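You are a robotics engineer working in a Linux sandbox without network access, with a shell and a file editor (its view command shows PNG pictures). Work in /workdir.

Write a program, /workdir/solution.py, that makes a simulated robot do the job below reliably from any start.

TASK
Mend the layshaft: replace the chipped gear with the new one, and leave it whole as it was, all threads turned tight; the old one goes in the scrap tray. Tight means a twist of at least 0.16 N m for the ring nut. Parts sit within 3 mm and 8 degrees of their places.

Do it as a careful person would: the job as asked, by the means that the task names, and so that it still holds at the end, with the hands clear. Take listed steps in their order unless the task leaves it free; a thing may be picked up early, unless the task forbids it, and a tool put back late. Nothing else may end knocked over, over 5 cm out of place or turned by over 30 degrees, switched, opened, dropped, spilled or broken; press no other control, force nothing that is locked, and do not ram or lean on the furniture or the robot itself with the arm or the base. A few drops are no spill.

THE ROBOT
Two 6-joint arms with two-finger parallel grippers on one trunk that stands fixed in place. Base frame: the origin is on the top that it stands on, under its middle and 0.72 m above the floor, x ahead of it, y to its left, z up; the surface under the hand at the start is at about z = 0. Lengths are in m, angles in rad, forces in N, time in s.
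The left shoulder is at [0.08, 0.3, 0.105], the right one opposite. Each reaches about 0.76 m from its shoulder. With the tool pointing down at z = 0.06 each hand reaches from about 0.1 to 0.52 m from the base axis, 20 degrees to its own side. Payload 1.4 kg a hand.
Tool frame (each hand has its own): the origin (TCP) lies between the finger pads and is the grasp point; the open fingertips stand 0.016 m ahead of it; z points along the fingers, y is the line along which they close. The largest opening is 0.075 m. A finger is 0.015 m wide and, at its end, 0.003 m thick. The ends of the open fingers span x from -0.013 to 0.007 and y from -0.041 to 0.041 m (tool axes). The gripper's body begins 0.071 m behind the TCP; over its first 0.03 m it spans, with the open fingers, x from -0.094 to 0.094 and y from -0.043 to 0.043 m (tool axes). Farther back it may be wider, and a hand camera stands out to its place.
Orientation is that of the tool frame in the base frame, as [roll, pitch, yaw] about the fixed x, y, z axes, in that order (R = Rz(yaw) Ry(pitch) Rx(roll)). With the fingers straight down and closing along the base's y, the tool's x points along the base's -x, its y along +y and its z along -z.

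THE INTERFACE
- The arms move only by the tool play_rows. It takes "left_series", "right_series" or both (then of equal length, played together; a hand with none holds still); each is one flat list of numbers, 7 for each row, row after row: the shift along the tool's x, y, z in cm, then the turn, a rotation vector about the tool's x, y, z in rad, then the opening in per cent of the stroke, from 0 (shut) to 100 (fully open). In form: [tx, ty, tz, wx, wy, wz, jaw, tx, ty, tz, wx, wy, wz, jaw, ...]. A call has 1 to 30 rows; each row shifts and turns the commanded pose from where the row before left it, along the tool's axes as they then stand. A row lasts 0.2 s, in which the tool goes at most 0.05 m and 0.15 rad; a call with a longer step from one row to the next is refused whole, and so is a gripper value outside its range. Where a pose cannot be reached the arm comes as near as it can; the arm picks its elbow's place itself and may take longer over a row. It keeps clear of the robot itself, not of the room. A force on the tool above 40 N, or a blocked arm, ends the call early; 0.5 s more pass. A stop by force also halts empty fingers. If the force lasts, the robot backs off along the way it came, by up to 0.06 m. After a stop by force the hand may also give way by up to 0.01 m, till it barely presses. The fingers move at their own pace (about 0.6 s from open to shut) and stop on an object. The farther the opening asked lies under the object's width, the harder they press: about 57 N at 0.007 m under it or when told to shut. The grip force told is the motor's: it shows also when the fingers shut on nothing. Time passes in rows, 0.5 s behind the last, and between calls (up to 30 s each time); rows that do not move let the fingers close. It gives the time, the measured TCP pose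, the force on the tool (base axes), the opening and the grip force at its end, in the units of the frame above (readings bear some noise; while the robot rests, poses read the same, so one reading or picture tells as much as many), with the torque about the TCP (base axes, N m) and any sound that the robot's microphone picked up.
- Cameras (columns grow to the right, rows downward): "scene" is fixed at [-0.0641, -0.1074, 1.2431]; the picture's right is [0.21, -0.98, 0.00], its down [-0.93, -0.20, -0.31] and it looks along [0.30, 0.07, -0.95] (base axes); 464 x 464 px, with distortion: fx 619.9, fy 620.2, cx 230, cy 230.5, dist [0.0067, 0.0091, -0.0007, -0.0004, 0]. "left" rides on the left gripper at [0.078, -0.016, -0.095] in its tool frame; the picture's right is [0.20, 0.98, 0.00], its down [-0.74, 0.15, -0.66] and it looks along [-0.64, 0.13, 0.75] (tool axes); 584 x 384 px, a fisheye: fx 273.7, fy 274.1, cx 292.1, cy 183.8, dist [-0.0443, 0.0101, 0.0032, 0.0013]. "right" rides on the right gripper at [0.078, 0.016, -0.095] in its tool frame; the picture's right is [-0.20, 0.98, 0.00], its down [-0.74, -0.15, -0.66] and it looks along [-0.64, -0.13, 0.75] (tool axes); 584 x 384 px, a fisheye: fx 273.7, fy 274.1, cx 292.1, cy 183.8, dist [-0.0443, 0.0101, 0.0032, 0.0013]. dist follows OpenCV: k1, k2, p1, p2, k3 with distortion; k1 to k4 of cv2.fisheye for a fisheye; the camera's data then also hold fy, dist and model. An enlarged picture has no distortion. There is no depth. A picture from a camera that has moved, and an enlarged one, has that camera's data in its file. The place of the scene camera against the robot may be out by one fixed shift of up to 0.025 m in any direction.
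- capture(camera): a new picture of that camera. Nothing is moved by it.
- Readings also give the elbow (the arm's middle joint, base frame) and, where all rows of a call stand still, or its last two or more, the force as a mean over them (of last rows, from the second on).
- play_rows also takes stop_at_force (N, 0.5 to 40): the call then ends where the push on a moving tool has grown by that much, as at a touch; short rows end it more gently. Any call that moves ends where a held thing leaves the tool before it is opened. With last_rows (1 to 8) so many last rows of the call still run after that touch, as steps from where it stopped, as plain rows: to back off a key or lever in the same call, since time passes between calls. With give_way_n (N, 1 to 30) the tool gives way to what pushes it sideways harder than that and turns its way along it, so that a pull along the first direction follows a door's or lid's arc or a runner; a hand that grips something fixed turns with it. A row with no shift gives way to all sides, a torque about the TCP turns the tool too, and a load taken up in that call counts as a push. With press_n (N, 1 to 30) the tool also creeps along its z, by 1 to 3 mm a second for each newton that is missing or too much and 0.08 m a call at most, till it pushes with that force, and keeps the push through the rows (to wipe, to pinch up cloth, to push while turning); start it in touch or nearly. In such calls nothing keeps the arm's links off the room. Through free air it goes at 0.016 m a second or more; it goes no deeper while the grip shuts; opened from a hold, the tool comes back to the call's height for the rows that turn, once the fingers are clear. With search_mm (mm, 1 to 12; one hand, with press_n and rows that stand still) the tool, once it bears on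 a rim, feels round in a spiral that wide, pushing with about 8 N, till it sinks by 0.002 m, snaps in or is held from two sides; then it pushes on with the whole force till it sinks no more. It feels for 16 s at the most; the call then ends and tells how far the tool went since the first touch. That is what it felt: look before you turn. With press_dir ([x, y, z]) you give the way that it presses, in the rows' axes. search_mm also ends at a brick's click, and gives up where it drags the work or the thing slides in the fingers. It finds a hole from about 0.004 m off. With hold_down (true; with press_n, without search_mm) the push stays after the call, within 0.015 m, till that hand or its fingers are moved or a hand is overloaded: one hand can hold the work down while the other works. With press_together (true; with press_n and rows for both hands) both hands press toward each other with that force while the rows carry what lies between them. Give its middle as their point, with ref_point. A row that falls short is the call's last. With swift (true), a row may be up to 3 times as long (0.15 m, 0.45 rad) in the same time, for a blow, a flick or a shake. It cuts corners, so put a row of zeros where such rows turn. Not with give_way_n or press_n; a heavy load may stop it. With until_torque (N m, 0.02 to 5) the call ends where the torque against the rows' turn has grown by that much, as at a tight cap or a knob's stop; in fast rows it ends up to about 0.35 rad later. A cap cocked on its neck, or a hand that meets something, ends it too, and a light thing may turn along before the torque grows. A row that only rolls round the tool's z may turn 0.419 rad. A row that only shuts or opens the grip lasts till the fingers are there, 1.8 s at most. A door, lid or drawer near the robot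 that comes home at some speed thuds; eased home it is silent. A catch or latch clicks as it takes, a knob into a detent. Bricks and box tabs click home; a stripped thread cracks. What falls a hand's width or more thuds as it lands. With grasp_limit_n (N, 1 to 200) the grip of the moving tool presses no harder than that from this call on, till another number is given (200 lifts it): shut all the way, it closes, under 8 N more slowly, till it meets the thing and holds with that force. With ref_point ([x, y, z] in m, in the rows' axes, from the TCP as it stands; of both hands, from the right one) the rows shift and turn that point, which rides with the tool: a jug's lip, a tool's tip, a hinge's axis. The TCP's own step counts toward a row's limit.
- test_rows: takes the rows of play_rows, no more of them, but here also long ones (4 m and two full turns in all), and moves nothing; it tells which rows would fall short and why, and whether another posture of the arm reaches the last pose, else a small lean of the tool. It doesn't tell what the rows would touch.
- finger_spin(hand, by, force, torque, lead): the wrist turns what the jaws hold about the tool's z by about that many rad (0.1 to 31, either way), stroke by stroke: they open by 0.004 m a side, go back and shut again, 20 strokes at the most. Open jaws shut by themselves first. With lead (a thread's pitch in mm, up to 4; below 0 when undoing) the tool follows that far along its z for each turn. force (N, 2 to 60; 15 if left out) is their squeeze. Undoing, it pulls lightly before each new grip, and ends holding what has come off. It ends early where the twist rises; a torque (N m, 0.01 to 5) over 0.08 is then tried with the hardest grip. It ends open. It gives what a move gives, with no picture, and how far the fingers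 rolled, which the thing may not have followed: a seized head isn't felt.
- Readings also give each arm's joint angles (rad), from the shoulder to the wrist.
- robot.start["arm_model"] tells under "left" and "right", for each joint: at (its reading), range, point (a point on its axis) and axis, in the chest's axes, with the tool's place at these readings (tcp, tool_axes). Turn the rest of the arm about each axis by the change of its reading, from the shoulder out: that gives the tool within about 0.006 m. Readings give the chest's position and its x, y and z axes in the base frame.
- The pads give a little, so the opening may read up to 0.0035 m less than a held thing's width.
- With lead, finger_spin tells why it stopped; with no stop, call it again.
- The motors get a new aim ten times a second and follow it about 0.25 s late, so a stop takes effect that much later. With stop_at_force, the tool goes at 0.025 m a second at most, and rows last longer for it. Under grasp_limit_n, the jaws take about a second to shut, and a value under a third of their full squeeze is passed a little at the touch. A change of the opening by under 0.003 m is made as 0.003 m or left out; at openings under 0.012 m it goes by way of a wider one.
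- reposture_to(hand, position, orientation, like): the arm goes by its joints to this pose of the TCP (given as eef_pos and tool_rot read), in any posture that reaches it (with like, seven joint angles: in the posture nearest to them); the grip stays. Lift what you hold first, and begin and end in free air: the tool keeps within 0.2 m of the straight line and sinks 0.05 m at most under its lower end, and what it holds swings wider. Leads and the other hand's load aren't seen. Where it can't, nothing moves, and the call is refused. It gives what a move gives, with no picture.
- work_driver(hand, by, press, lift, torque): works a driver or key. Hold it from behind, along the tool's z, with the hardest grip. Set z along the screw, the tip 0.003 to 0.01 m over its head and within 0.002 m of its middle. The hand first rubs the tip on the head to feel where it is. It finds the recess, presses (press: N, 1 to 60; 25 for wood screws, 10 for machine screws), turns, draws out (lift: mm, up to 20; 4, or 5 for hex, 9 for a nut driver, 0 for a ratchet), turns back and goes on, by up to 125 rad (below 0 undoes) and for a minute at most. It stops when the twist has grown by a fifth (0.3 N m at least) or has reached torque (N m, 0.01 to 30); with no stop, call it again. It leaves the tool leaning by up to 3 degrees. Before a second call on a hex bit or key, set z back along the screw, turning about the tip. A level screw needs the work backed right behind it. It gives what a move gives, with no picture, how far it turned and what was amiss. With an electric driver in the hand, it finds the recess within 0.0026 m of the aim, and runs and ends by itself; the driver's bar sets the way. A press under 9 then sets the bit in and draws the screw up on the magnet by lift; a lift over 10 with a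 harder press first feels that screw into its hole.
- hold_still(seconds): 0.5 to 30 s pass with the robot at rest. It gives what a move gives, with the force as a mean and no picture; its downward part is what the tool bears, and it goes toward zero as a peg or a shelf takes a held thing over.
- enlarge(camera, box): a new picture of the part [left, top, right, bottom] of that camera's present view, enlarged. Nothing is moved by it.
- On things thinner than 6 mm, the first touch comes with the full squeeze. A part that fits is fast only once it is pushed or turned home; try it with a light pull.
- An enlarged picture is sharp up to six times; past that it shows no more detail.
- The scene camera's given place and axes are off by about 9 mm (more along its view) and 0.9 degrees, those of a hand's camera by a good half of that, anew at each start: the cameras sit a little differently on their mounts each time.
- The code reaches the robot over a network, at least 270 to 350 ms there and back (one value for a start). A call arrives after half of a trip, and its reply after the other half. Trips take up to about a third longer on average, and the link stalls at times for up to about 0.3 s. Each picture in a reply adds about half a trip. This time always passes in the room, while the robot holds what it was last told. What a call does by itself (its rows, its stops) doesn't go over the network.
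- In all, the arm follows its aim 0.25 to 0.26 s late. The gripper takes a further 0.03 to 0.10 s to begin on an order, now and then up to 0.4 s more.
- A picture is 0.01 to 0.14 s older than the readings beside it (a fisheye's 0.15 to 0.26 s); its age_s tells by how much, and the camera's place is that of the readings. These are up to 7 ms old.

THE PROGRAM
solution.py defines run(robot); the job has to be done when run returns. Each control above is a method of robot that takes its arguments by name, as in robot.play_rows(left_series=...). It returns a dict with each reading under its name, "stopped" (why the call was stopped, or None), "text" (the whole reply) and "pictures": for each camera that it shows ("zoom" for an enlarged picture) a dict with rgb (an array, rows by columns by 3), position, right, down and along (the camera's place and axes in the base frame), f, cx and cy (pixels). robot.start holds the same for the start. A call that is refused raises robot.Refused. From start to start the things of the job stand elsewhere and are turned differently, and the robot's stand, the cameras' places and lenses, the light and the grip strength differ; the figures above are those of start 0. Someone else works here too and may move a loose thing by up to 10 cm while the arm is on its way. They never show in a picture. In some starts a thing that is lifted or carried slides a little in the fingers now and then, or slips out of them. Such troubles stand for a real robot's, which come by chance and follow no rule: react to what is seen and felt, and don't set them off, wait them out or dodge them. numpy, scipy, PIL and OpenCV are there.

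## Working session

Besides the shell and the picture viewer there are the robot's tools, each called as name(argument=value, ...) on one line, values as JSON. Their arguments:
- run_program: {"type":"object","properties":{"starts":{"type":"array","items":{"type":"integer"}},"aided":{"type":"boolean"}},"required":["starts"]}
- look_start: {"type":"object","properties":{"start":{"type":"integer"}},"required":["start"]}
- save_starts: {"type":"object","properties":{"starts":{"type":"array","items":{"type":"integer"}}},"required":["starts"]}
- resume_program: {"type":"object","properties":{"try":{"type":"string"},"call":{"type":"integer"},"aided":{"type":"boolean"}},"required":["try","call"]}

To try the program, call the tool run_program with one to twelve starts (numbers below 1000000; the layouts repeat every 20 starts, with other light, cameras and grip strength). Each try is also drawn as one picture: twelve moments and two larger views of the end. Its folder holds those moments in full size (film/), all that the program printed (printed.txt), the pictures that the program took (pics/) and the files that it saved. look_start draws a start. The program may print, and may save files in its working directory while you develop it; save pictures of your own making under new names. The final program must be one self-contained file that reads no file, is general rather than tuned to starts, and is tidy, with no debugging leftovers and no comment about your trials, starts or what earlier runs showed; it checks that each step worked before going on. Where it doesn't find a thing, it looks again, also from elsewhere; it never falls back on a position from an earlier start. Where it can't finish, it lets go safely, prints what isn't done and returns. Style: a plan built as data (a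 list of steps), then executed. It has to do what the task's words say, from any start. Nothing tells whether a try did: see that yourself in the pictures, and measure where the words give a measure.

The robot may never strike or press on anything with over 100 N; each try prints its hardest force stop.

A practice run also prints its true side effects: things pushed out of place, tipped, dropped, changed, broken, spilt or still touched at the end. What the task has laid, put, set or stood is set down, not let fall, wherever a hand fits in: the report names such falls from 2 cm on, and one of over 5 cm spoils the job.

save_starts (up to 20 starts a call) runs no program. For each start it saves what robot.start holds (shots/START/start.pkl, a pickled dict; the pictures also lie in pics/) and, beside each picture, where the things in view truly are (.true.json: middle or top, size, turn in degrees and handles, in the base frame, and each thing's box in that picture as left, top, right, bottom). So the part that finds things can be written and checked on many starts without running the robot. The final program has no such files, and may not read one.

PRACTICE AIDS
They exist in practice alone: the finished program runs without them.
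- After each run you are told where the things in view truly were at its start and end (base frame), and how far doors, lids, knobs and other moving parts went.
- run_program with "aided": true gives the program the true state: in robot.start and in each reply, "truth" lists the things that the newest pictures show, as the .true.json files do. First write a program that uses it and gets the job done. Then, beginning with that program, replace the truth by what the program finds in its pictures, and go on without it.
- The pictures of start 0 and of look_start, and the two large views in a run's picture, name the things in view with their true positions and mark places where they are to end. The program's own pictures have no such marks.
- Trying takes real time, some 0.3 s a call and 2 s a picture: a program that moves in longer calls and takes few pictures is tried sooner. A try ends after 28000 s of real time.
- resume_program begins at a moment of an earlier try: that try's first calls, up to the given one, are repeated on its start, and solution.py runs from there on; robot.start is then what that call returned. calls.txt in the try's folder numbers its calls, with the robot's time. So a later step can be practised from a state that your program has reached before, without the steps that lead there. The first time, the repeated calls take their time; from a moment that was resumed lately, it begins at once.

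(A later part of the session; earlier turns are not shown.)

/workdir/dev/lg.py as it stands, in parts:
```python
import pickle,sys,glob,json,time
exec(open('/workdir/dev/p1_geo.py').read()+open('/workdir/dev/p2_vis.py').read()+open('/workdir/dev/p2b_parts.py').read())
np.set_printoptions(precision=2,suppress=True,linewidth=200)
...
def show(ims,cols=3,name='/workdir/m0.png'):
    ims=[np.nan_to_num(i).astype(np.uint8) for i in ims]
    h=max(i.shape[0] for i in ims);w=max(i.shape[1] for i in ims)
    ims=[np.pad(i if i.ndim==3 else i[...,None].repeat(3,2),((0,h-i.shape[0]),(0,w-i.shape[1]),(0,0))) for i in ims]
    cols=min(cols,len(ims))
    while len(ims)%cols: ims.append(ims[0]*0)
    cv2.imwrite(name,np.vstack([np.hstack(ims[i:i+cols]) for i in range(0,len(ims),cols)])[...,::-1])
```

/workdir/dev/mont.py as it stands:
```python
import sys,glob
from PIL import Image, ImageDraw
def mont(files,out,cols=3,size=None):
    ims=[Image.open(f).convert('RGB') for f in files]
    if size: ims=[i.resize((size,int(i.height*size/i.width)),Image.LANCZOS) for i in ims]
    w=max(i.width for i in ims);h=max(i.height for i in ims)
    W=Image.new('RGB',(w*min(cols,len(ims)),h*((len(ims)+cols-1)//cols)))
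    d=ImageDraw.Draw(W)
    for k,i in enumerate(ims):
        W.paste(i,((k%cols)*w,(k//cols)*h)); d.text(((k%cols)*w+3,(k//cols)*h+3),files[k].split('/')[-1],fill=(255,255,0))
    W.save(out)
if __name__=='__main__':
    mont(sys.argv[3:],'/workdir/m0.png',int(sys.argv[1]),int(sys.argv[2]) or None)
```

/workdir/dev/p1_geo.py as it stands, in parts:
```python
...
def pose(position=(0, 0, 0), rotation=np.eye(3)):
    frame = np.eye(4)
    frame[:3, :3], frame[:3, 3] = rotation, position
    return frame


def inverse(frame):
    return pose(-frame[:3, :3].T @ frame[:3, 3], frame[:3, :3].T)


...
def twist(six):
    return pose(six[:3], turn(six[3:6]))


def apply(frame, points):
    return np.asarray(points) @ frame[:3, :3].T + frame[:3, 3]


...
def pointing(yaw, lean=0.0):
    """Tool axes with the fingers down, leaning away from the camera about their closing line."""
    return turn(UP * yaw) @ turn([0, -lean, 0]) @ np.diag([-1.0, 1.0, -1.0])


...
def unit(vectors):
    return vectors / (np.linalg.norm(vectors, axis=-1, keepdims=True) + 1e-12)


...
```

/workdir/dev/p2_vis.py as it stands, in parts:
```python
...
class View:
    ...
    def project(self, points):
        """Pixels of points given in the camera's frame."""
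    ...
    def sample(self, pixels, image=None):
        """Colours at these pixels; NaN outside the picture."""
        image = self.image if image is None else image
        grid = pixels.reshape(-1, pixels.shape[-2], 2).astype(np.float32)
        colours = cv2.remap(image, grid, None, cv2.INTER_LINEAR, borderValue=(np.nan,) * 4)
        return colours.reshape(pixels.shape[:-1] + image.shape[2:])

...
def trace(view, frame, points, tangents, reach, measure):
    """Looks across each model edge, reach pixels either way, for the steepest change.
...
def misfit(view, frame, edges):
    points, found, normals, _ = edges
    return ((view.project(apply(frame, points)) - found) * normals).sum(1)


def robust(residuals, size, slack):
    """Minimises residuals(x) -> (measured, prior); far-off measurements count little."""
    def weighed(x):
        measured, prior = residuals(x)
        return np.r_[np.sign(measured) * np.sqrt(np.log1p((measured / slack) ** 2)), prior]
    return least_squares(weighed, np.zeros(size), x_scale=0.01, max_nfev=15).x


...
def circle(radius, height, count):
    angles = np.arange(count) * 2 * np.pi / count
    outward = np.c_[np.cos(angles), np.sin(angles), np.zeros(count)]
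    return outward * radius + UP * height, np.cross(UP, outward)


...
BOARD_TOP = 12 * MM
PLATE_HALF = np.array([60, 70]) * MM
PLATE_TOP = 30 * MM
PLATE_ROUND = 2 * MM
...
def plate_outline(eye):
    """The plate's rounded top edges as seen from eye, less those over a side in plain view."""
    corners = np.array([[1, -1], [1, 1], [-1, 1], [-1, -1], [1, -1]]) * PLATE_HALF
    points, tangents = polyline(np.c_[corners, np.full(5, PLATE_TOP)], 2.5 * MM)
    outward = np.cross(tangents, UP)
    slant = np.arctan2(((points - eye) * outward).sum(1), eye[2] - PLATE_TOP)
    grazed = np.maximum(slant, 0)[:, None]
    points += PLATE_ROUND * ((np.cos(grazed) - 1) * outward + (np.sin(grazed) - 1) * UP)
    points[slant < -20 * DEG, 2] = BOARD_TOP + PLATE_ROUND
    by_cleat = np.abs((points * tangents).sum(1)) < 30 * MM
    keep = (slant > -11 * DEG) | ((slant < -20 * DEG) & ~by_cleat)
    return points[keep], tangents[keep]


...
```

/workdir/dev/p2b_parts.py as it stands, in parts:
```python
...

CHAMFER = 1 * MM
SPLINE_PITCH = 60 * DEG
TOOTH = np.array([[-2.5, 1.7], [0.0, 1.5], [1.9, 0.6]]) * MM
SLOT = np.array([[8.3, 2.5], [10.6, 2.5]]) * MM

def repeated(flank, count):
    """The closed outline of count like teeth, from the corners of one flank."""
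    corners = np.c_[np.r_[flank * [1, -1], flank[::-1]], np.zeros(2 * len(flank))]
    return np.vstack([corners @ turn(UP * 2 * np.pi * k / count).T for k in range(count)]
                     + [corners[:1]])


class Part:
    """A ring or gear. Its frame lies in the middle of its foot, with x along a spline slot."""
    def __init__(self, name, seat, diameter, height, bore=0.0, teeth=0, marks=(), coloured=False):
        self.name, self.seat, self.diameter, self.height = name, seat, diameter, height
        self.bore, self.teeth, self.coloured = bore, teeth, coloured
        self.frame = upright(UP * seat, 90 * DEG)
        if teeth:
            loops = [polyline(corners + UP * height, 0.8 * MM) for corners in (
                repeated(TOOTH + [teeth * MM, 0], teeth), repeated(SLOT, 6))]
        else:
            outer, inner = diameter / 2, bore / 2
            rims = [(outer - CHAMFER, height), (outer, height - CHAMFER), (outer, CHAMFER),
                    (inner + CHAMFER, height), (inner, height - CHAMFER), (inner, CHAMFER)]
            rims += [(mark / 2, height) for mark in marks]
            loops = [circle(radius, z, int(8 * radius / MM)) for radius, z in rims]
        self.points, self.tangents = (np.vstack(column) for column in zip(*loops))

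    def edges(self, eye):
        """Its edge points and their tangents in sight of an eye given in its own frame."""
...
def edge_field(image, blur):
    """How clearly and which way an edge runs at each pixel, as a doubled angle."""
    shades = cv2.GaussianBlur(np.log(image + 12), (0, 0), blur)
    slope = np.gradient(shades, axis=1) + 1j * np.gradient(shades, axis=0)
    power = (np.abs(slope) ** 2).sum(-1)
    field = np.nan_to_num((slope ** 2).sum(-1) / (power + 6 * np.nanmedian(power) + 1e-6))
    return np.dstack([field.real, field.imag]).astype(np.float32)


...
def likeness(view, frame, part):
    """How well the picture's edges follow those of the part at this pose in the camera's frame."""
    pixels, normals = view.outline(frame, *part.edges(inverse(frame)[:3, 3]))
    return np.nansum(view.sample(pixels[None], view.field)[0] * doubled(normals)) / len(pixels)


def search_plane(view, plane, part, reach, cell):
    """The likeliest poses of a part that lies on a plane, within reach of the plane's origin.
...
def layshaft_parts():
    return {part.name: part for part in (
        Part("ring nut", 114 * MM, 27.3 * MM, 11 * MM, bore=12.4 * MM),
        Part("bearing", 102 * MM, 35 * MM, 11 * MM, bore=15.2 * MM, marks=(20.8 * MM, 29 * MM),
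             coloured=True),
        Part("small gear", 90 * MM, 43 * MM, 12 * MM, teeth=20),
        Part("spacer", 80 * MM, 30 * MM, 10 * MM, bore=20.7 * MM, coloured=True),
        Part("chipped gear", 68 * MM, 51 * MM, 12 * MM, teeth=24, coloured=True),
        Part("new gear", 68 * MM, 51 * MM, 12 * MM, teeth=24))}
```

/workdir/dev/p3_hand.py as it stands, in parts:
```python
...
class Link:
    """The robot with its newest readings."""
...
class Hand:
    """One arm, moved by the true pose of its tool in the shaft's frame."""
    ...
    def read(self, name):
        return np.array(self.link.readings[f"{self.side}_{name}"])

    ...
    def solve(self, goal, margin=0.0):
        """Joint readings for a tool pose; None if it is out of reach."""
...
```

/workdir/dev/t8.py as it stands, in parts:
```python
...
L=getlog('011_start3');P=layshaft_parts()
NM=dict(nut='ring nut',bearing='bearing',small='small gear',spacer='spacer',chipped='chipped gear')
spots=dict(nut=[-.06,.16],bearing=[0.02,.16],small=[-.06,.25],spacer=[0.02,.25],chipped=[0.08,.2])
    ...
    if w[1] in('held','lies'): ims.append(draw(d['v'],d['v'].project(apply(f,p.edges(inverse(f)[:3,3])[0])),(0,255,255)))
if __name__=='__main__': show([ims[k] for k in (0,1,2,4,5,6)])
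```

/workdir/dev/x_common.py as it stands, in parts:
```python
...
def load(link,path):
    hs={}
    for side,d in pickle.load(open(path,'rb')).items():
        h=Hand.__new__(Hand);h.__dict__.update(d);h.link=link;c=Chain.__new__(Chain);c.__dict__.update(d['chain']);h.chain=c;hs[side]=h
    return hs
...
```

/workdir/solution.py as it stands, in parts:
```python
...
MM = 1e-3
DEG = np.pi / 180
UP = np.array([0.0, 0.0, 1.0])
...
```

View /workdir/m0.png

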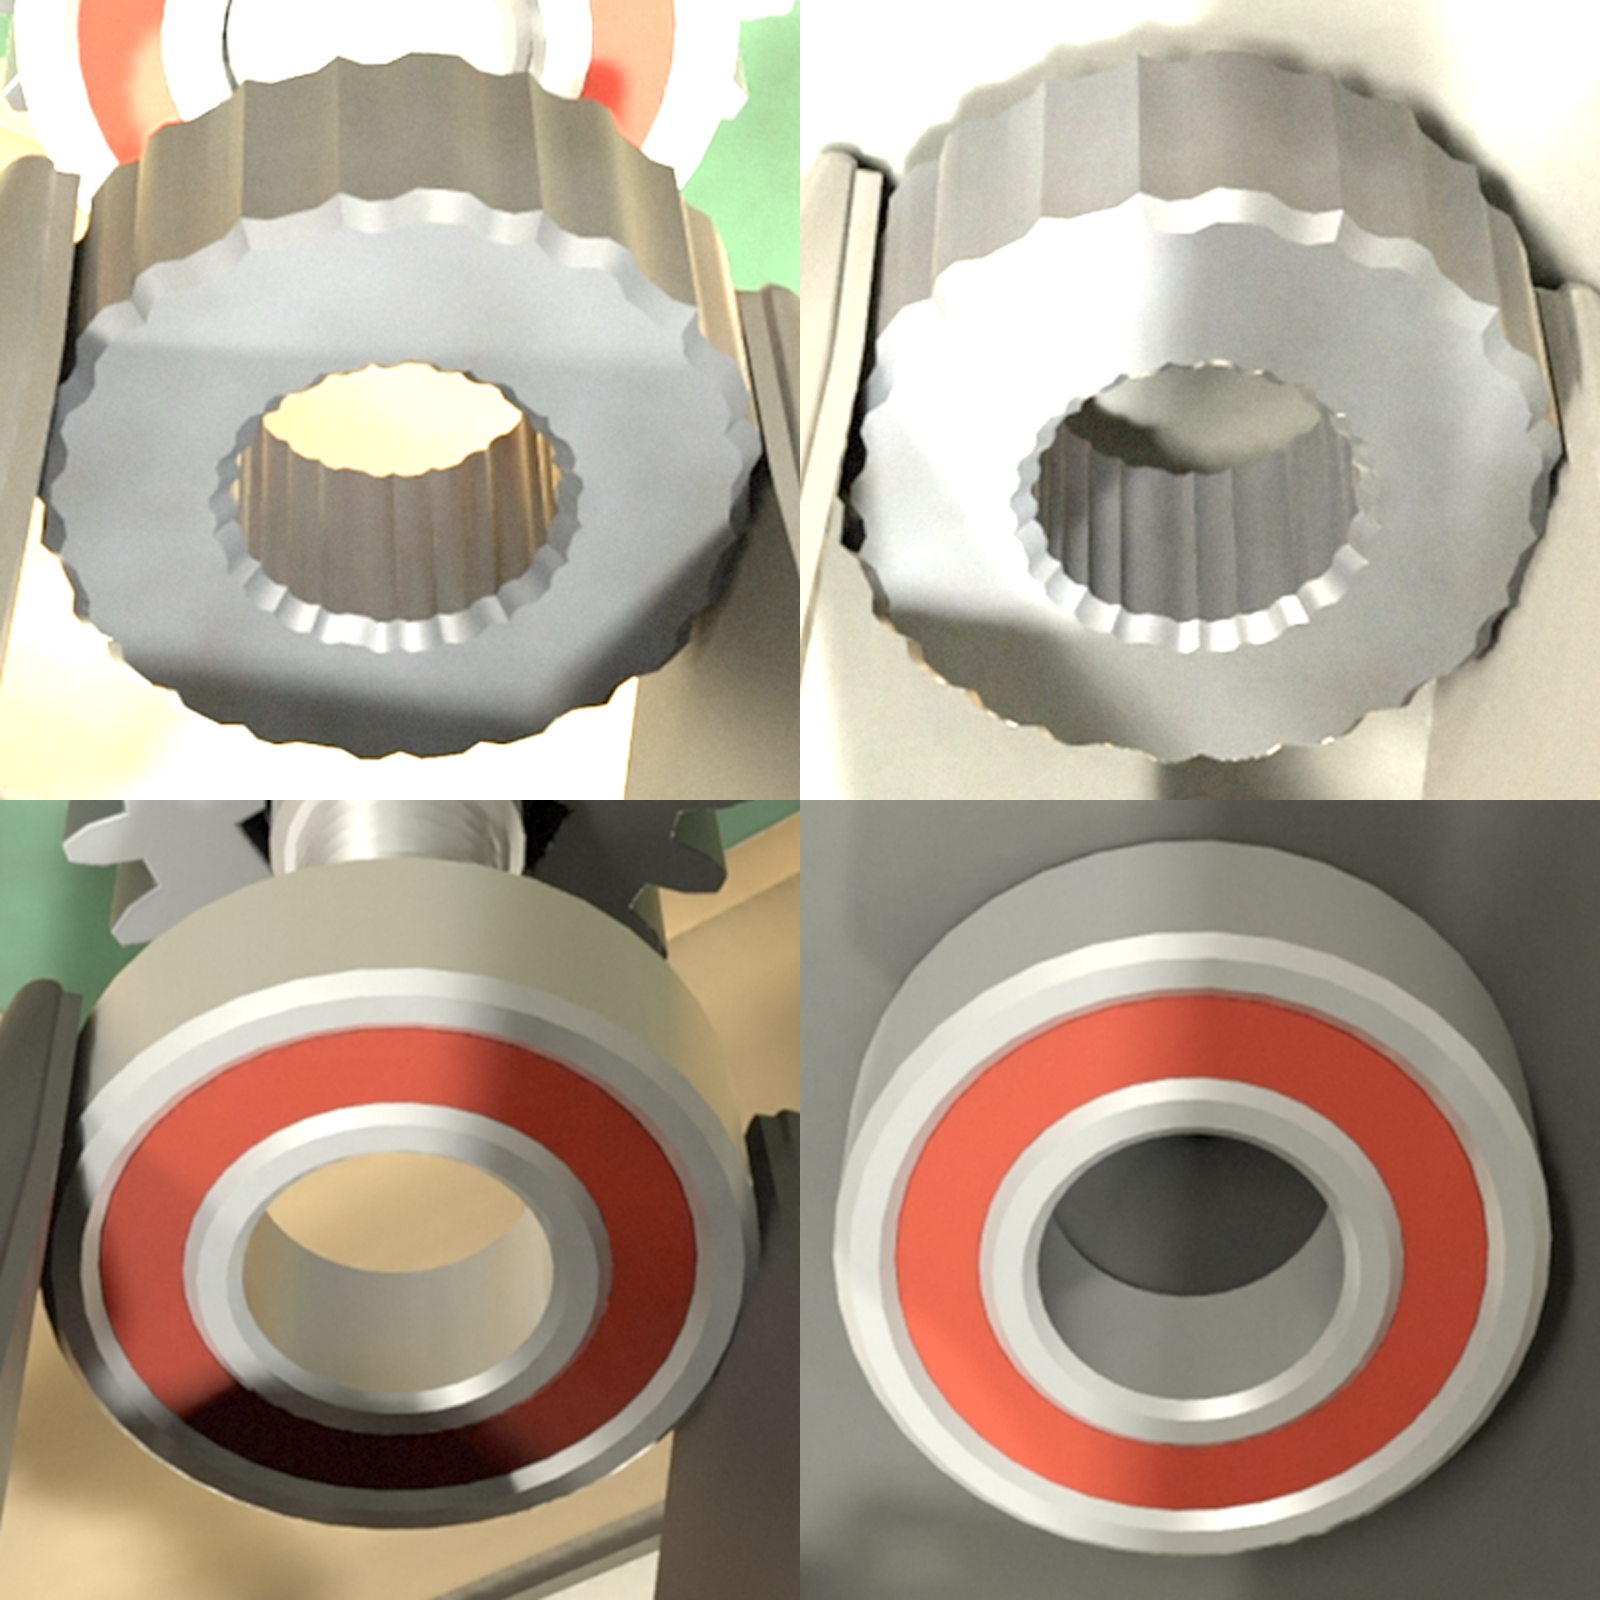

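```bash
cd /workdir && cat > dev/t9.py <<'EOF'
import io,contextlib
with contextlib.redirect_stdout(io.StringIO()): exec(open('/workdir/dev/t8.py').read().replace("__name__=='__main__'","0"))
def mk(name,x):
    p=Part.__new__(Part);p.teeth=0
    x=np.array(x)*MM
    if name in('ring nut','spacer','bearing'):
        R={'ring nut':13.6,'spacer':15,'bearing':17.5}[name]*MM
        h,r,c=x[:3]
        rims=[(R-c,h),(R,h-c),(R,c),(r+c,h),(r,h-c),(r,c)]
        if name=='bearing': rims+=[(x[3],h-x[5]),(x[4],h-x[6])]
        loops=[circle(a,z,100) for a,z in rims];p.height=h;p.bore=2*r;p.diameter=2*R
    else:
        n=20 if name=='small gear' else 24
        T=np.array([[-.0025,x[0]],[x[1],x[2]],[x[3],x[4]]]);S=np.array([[x[5],x[7]],[x[6],x[7]]])
        def pl(c):
            t=np.array([.25,.5,.75])[:,None,None];d=c[1:]-c[:-1]
            return (c[:-1]+t*d).reshape(-1,3),np.tile(unit(d),(3,1))
        loops=[pl(c+UP*.012) for c in (repeated(T+[n*MM,0],n),repeated(S,6))];p.height=.012;p.bore=0;p.diameter=.05
    p.points,p.tangents=(np.vstack(c) for c in zip(*loops));return p
for name,x in (('ring nut',[11,6.2,.8]),('spacer',[10,10.35,1]),('bearing',[11,7.6,.8,10.4,14.5,.6,.6]),('small gear',[1.7,0,1.5,1.9,.6,8.3,10.6,2.5]),('chipped gear',[1.7,0,1.5,1.9,.6,8.3,10.6,2.5])):
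    F=[(d,f) for d,p,f in FITS if p.name==name];x=np.array(x,float)
    fr=[]
    for d,f in F:
        W=d['cam']@f
        if name in('ring nut','bearing'):
            p=mk(name,x);c=search_plane(d['v'],inverse(d['cam'])@pose(W[:3,3]-UP*(.002 if name=='ring nut' else 0)),p,.004,.2*MM);f=c[0][1]
        fr.append(f)
    for reach in (.6,.5,.4,.3,.3,.25,.25):
        p=mk(name,x);E=[]
        for (d,_),f in zip(F,fr):
            P_,T_=p.edges(inverse(f)[:3,3]);idx=np.array([np.argmin(np.abs(p.points-q).sum(1)) for q in P_])
            e=trace(d['v'],f,P_,T_,round(reach*MM*d['v'].focal[0]/np.linalg.norm(f[:3,3])),contrast);k=e[3]>.015
            E.append((idx[k],e[1][k],e[2][k]))
        n=len(x)
        def res(y):
            q=mk(name,x+y[:n]*1e3)
            return np.concatenate([misfit(d['v'],f@twist(y[n+6*i:n+6*i+6]),(q.points[e[0]],e[1],e[2],0)) for i,((d,_),f,e) in enumerate(zip(F,fr,E))]),y*np.r_[[300]*n,np.tile([100,100,100,30,30,30],len(F))]
        y=robust(res,n+6*len(F),2.0 if name=='ring nut' else 1.0);x+=y[:n]*1e3;fr=[f@twist(y[n+6*i:n+6*i+6]) for i,f in enumerate(fr)]
    print(name,x,'med',np.median(np.abs(res(y*0)[0])))
    for (d,_),f in zip(F,fr):
        W=d['cam']@f;print('   %-16s'%d['tag'],W[:3,3]*1e3,W[:2,2]/DEG,(d['mount']@f)[:3,3]*1e3)
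EOF
python3 dev/t9.py 2>&1 | grep -v Warn
```

```text
ring nut [10.57  6.06  0.78] med 1.0061268874345441
   nut held         [ -4.3   -1.83 142.63] [4.15 1.85] [ 3.23 -0.2  13.7 ]
   nut down         [-64.87 161.09  20.44] [0.11 0.22] [ 4.41 -0.58 10.2 ]
   nut lies         [-64.48 161.25  18.39] [ 0.43 -0.5 ] [ 6.76  0.31 42.19]
spacer [10.05 10.32  0.93] med 0.2114235699171332
   before spacer    [-0.03  0.06 81.55] [-0.19 -0.  ] [ 3.46  0.67 74.53]
   spacer gripped   [-0.66 -0.58 81.52] [-0.11 -0.23] [-1.48  0.01 16.95]
   spacer held      [  2.38  -2.49 137.4 ] [-0.76  0.33] [-1.53  0.01 16.99]
   spacer down      [ 21.86 250.97  13.37] [-0.12 -0.38] [-1.29 -0.03 16.69]
   spacer lies      [ 23.44 249.7   13.28] [ 0.42 -0.38] [-1.86  0.78 47.11]
bearing [11.07  7.51  0.79 10.42 14.5   0.74  0.79] med 0.25572862992231676
   before bearing   [  0.05   0.02 103.87] [-0.05  0.12] [ 1.55  1.88 50.76]
   bearing gripped  [  0.15  -0.27 103.38] [-0.13 -0.14] [-0.6   0.02 17.12]
   bearing held     [  1.67  -1.49 139.53] [-0.49  0.26] [-0.6   0.01 17.11]
   bearing down     [ 20.04 160.98  13.63] [ 0.28 -0.88] [-0.48  0.01 16.93]
   bearing lies     [ 20.3  161.36  13.59] [ 0.27 -0.23] [ 2.71  1.15 47.18]
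small gear [ 1.79  0.04  1.56  2.12  0.72  8.53 10.58  2.53] med 0.2953422638408434
   before small     [ 0.96  0.1  90.79] [-0.12 -0.07] [ 2.59  2.92 67.05]
   small gripped    [ 1.1   0.05 91.62] [-0.22 -0.13] [ 0.67  0.08 18.16]
   small held       [  1.65   0.14 138.23] [-0.47  0.1 ] [ 0.66  0.09 18.18]
   small down       [-61.79 251.14  11.74] [ 0.16 -0.18] [ 0.72  0.1  17.92]
   small lies       [-62.24 250.74  11.57] [ 0.53 -0.48] [ 3.47  0.98 49.45]
chipped gear [ 1.81  0.04  1.56  2.09  0.72  8.51 10.56  2.52] med 0.28842489298086793
   before chipped   [ 0.61  0.29 69.18] [-0.05 -0.06] [ 1.81  2.72 87.39]
   chipped gripped  [ 0.87 -0.14 68.87] [-0.07 -0.06] [-0.11  0.04 16.76]
   chipped held     [  0.99  -0.85 138.16] [-0.43 -0.03] [-0.11  0.06 16.76]
   chipped down     [ 79.82 201.4   14.2 ] [ 0.2  -0.41] [-0.03  0.1  16.59]
   chipped lies     [ 80.13 201.54  13.21] [ 0.09 -0.14] [ 1.84  3.1  46.45]
```

```bash
cd /workdir && cat > /tmp/v.py <<'EOF'
import io,contextlib
with contextlib.redirect_stdout(io.StringIO()): exec(open('/workdir/dev/t8.py').read().replace("__name__=='__main__'","0"))
ims=[]
for d,p,f in FITS[:3]:
    W=d['cam']@f
    c=search_plane(d['v'],inverse(d['cam'])@pose([W[0,3],W[1,3],(.0145 if W[2,3]<.05 else .139)]),p,.004,.2*MM);f=c[0][1]
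    th=np.arange(0,360,.25)*DEG;r=np.arange(11,15.5,.03)*MM
    for z in (.0102,.0008):
        P_=np.stack([np.outer(r,np.cos(th)),np.outer(r,np.sin(th)),np.full((len(r),len(th)),z)],-1)
        im=d['v'].sample(d['v'].project(apply(f,P_)))
        im=np.log(im+5);im=((im-np.log(20))/np.log(90/20)*255).clip(0,255);im[-3:,::40]=(255,0,0)
        ims.append(im)
show(ims,1)
EOF
python3 /tmp/v.py 2>&1 | grep -v Warn
```

```text
(no output)
```

View /workdir/m0.png

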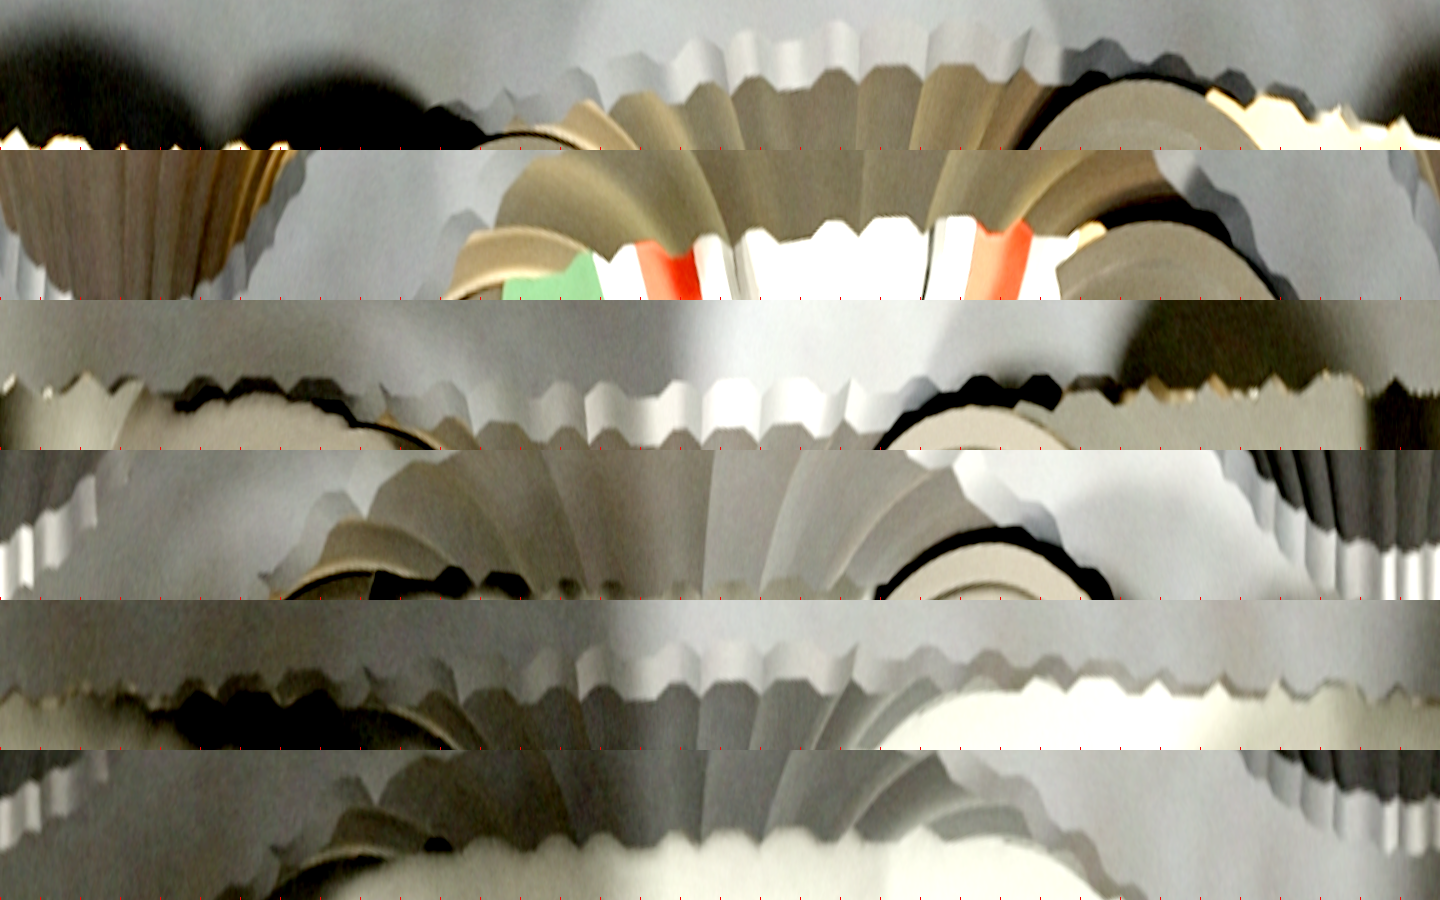

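```bash
cd /workdir && python3 - <<'EOF'
s=open('/workdir/dev/p2b_parts.py').read()
s=s.replace('CHAMFER = 1 * MM','CHAMFER = 0.83 * MM')
s=s.replace('[[-2.5, 1.7], [0.0, 1.5], [1.9, 0.6]]','[[-2.5, 1.8], [0.04, 1.56], [2.1, 0.72]]').replace('[[8.3, 2.5], [10.6, 2.5]]','[[8.52, 2.52], [10.57, 2.52]]')
s=s.replace('(mark / 2, height) for','(mark / 2, height - CHAMFER) for')
s=s.replace('27.3 * MM, 11 * MM, bore=12.4','28 * MM, 11 * MM, bore=12.5').replace('bore=15.2 * MM, marks=(20.8 * MM, 29 * MM)','bore=15 * MM, marks=(20.85 * MM, 29 * MM)').replace('bore=20.7','bore=20.65')
s=s.replace('''    field = np.nan_to_num((slope ** 2).sum(-1) / (power + 6 * np.nanmedian(power) + 1e-6))
''','''    field = np.nan_to_num((slope ** 2).sum(-1)) / (
        np.nan_to_num(power) + 6 * np.median(np.r_[power[np.isfinite(power)], 0]) + 1e-6)
''')
open('/workdir/dev/p2b_parts.py','w').write(s)
s=open('/workdir/dev/p2_vis.py').read()
s=s.replace('PLATE_TOP = 30 * MM','PLATE_TOP = 28.5 * MM').replace('2] = BOARD_TOP + PLATE_ROUND','2] = BOARD_TOP')
open('/workdir/dev/p2_vis.py','w').write(s)
EOF
python3 dev/t8.py | grep -v wide
```

```text
nut held         0.47 0.52 [-1.05  0.04  2.94] tilt [-0.15 -0.17] yaw -0.1 in tool [ 0.97  0.32 15.03] 0.11
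nut down         0.47 0.48 [-2.31  0.67  2.92] tilt [0.21 0.14] yaw 0.0 in tool [ 2.03  0.14 13.79] 0.09
nut lies         0.61 0.54 [-2.21  0.79  0.21] tilt [ 0.53 -0.75] yaw 0.0 in tool  0.07
before bearing   0.57 0.76 [-0.03  0.06  2.09] tilt [0.02 0.09] yaw -0.0 in tool  0.07
bearing gripped  0.56 0.71 [-0.   -0.17  1.66] tilt [-0.06 -0.24] yaw 1.1 in tool [-0.43 -0.01 16.83] 0.08
bearing held     0.73 0.86 [ 0.15 -0.25  1.41] tilt [-0.39  0.16] yaw 2.2 in tool [-0.25 -0.07 16.61] 0.09
bearing down     0.88 0.76 [-1.06  1.07  1.09] tilt [ 0.24 -0.87] yaw 4.7 in tool [ 0.54 -0.25 15.44] 0.09
bearing lies     0.93 0.93 [-0.35  1.42  0.73] tilt [ 0.3  -0.23] yaw 3.2 in tool  0.09
before small     0.54 0.76 [0.89 0.16 0.92] tilt [-0.08 -0.16] yaw 90.2 in tool  0.23
small gripped    0.37 0.64 [1.06 0.08 1.69] tilt [-0.2  -0.17] yaw 90.1 in tool [ 0.72  0.08 18.09] 0.23
small held       0.52 0.81 [-0.42  0.54 -0.08] tilt [-0.41  0.03] yaw 90.1 in tool [ 0.77  0.07 18.05] 0.23
small down       0.37 0.78 [-1.79  1.15 -2.25] tilt [ 0.19 -0.26] yaw 135.0 in tool [ 0.72  0.12 17.92] 0.23
small lies       0.56 0.90 [-2.27  0.73 -2.38] tilt [ 0.51 -0.49] yaw 134.8 in tool  0.22
before spacer    0.47 0.60 [0.08 0.01 1.36] tilt [-0.39  0.13] yaw 0.0 in tool  0.07
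spacer gripped   0.40 0.49 [-0.92 -0.5   1.46] tilt [ 0.97 -0.59] yaw 0.4 in tool [-1.23 -0.12 17.  ] 0.08
spacer held      0.73 0.81 [ 1.32 -1.21  0.79] tilt [-0.77  0.32] yaw -0.0 in tool [-1.74  0.07 17.28] 0.07
spacer down      0.85 0.89 [ 1.99  1.   -0.76] tilt [-0.18 -0.38] yaw 0.0 in tool [-1.41 -0.   16.82] 0.07
spacer lies      0.91 0.93 [ 3.51 -0.28 -0.78] tilt [ 0.37 -0.46] yaw 0.0 in tool  0.07
before chipped   0.45 0.64 [0.62 0.28 1.14] tilt [-0.07 -0.09] yaw 149.3 in tool  0.22
chipped gripped  0.41 0.60 [ 0.86 -0.14  0.88] tilt [-0.05 -0.08] yaw 89.3 in tool [-0.1   0.04 16.76] 0.22
chipped held     0.44 0.75 [ 0.16 -0.06  1.23] tilt [-0.48 -0.06] yaw 149.3 in tool [-0.13  0.07 16.77] 0.22
chipped down     0.46 0.68 [-0.16  1.4   0.18] tilt [ 0.25 -0.43] yaw 5.5 in tool [-0.05  0.11 16.61] 0.22
chipped lies     0.60 0.82 [ 0.15  1.54 -0.82] tilt [ 0.1  -0.14] yaw 5.5 in tool  0.22
```

```bash
cd /workdir
python3 dev/mont.py 3 584 shots/0/pics/000_right.png shots/3/pics/000_right.png shots/7/pics/000_right.png shots/1/pics/000_right.png shots/15/pics/000_right.png runs/010_start3/pics/002_left.png
cat > /tmp/r.py <<'EOF'
exec(open('/workdir/dev/lg.py').read()+open('/workdir/dev/p3_hand.py').read())
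class Rb: start=pickle.load(open('/workdir/shots/3/start.pkl','rb'))
h=Hand(Link(Rb),'left');print(h.chain.points[0],h.chain.limits.T)
t=time.time()
for d in (.12,.16,.2,.25,.3,.35,.385,.4,.425,.45,.5,.55,.6):
    p=h.chain.points[0]*[1,1,0]+d*np.array([np.cos(-.7),np.sin(-.7),0]);row=[]
    for z,rolls in ((.014,[0]),(.06,[0]),(.1,[0]),(.122,[-60,0,60]),(.133,[0]),(.14,[0]),(.16,[0])):
        ok=[l for l in range(-20,50,2) if all(h.solve(pose(p+UP*z,pointing(-.7+r*DEG,l*DEG))@pose([0,0,-.016]),.03) is not None for r in rolls)]
        row.append('%3d..%-3d'%(ok[0],ok[-1]) if ok else '   --   ')
    print(d,*row)
print(time.time()-t)
EOF
python3 /tmp/r.py
```

```text
[0.06 0.3  0.06] [[-2.58 -1.54  0.03 -1.54  0.03 -2.06]
 [ 3.02  2.06  3.05  1.54  3.11  2.06]]
0.12 -20..40  -20..46  -18..48   -4..24    0..48    4..48   12..48 
0.16 -20..48  -20..48  -18..48  -10..42   -6..48   -2..48    6..48 
0.2 -20..48  -20..48  -16..48  -10..48   -6..48   -4..48    2..48 
0.25 -20..48  -20..48  -14..48   -8..48   -4..48   -2..48    2..48 
0.3 -20..48  -16..48   -8..48   -4..48   -2..48    0..48    4..48 
0.35 -16..48  -10..48   -4..48    0..48    2..48    4..48    8..48 
0.385 -12..48   -6..48    0..48    4..48    6..48    8..48   10..48 
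0.4  -8..48   -4..48    2..48    6..48    8..48    8..48   12..48 
0.425  -4..48    0..48    6..48   12..48   10..48   12..48   14..48 
0.45   0..48    4..48   10..48   18..48   14..48   14..48   18..48 
0.5  10..48   14..48   18..48   32..48   22..48   22..48   26..48 
0.55  20..48   24..48   28..48     --     32..48   32..48   36..48 
0.6  30..48   34..48   38..48     --     42..48   42..48   44..48 
10.078157663345337
```

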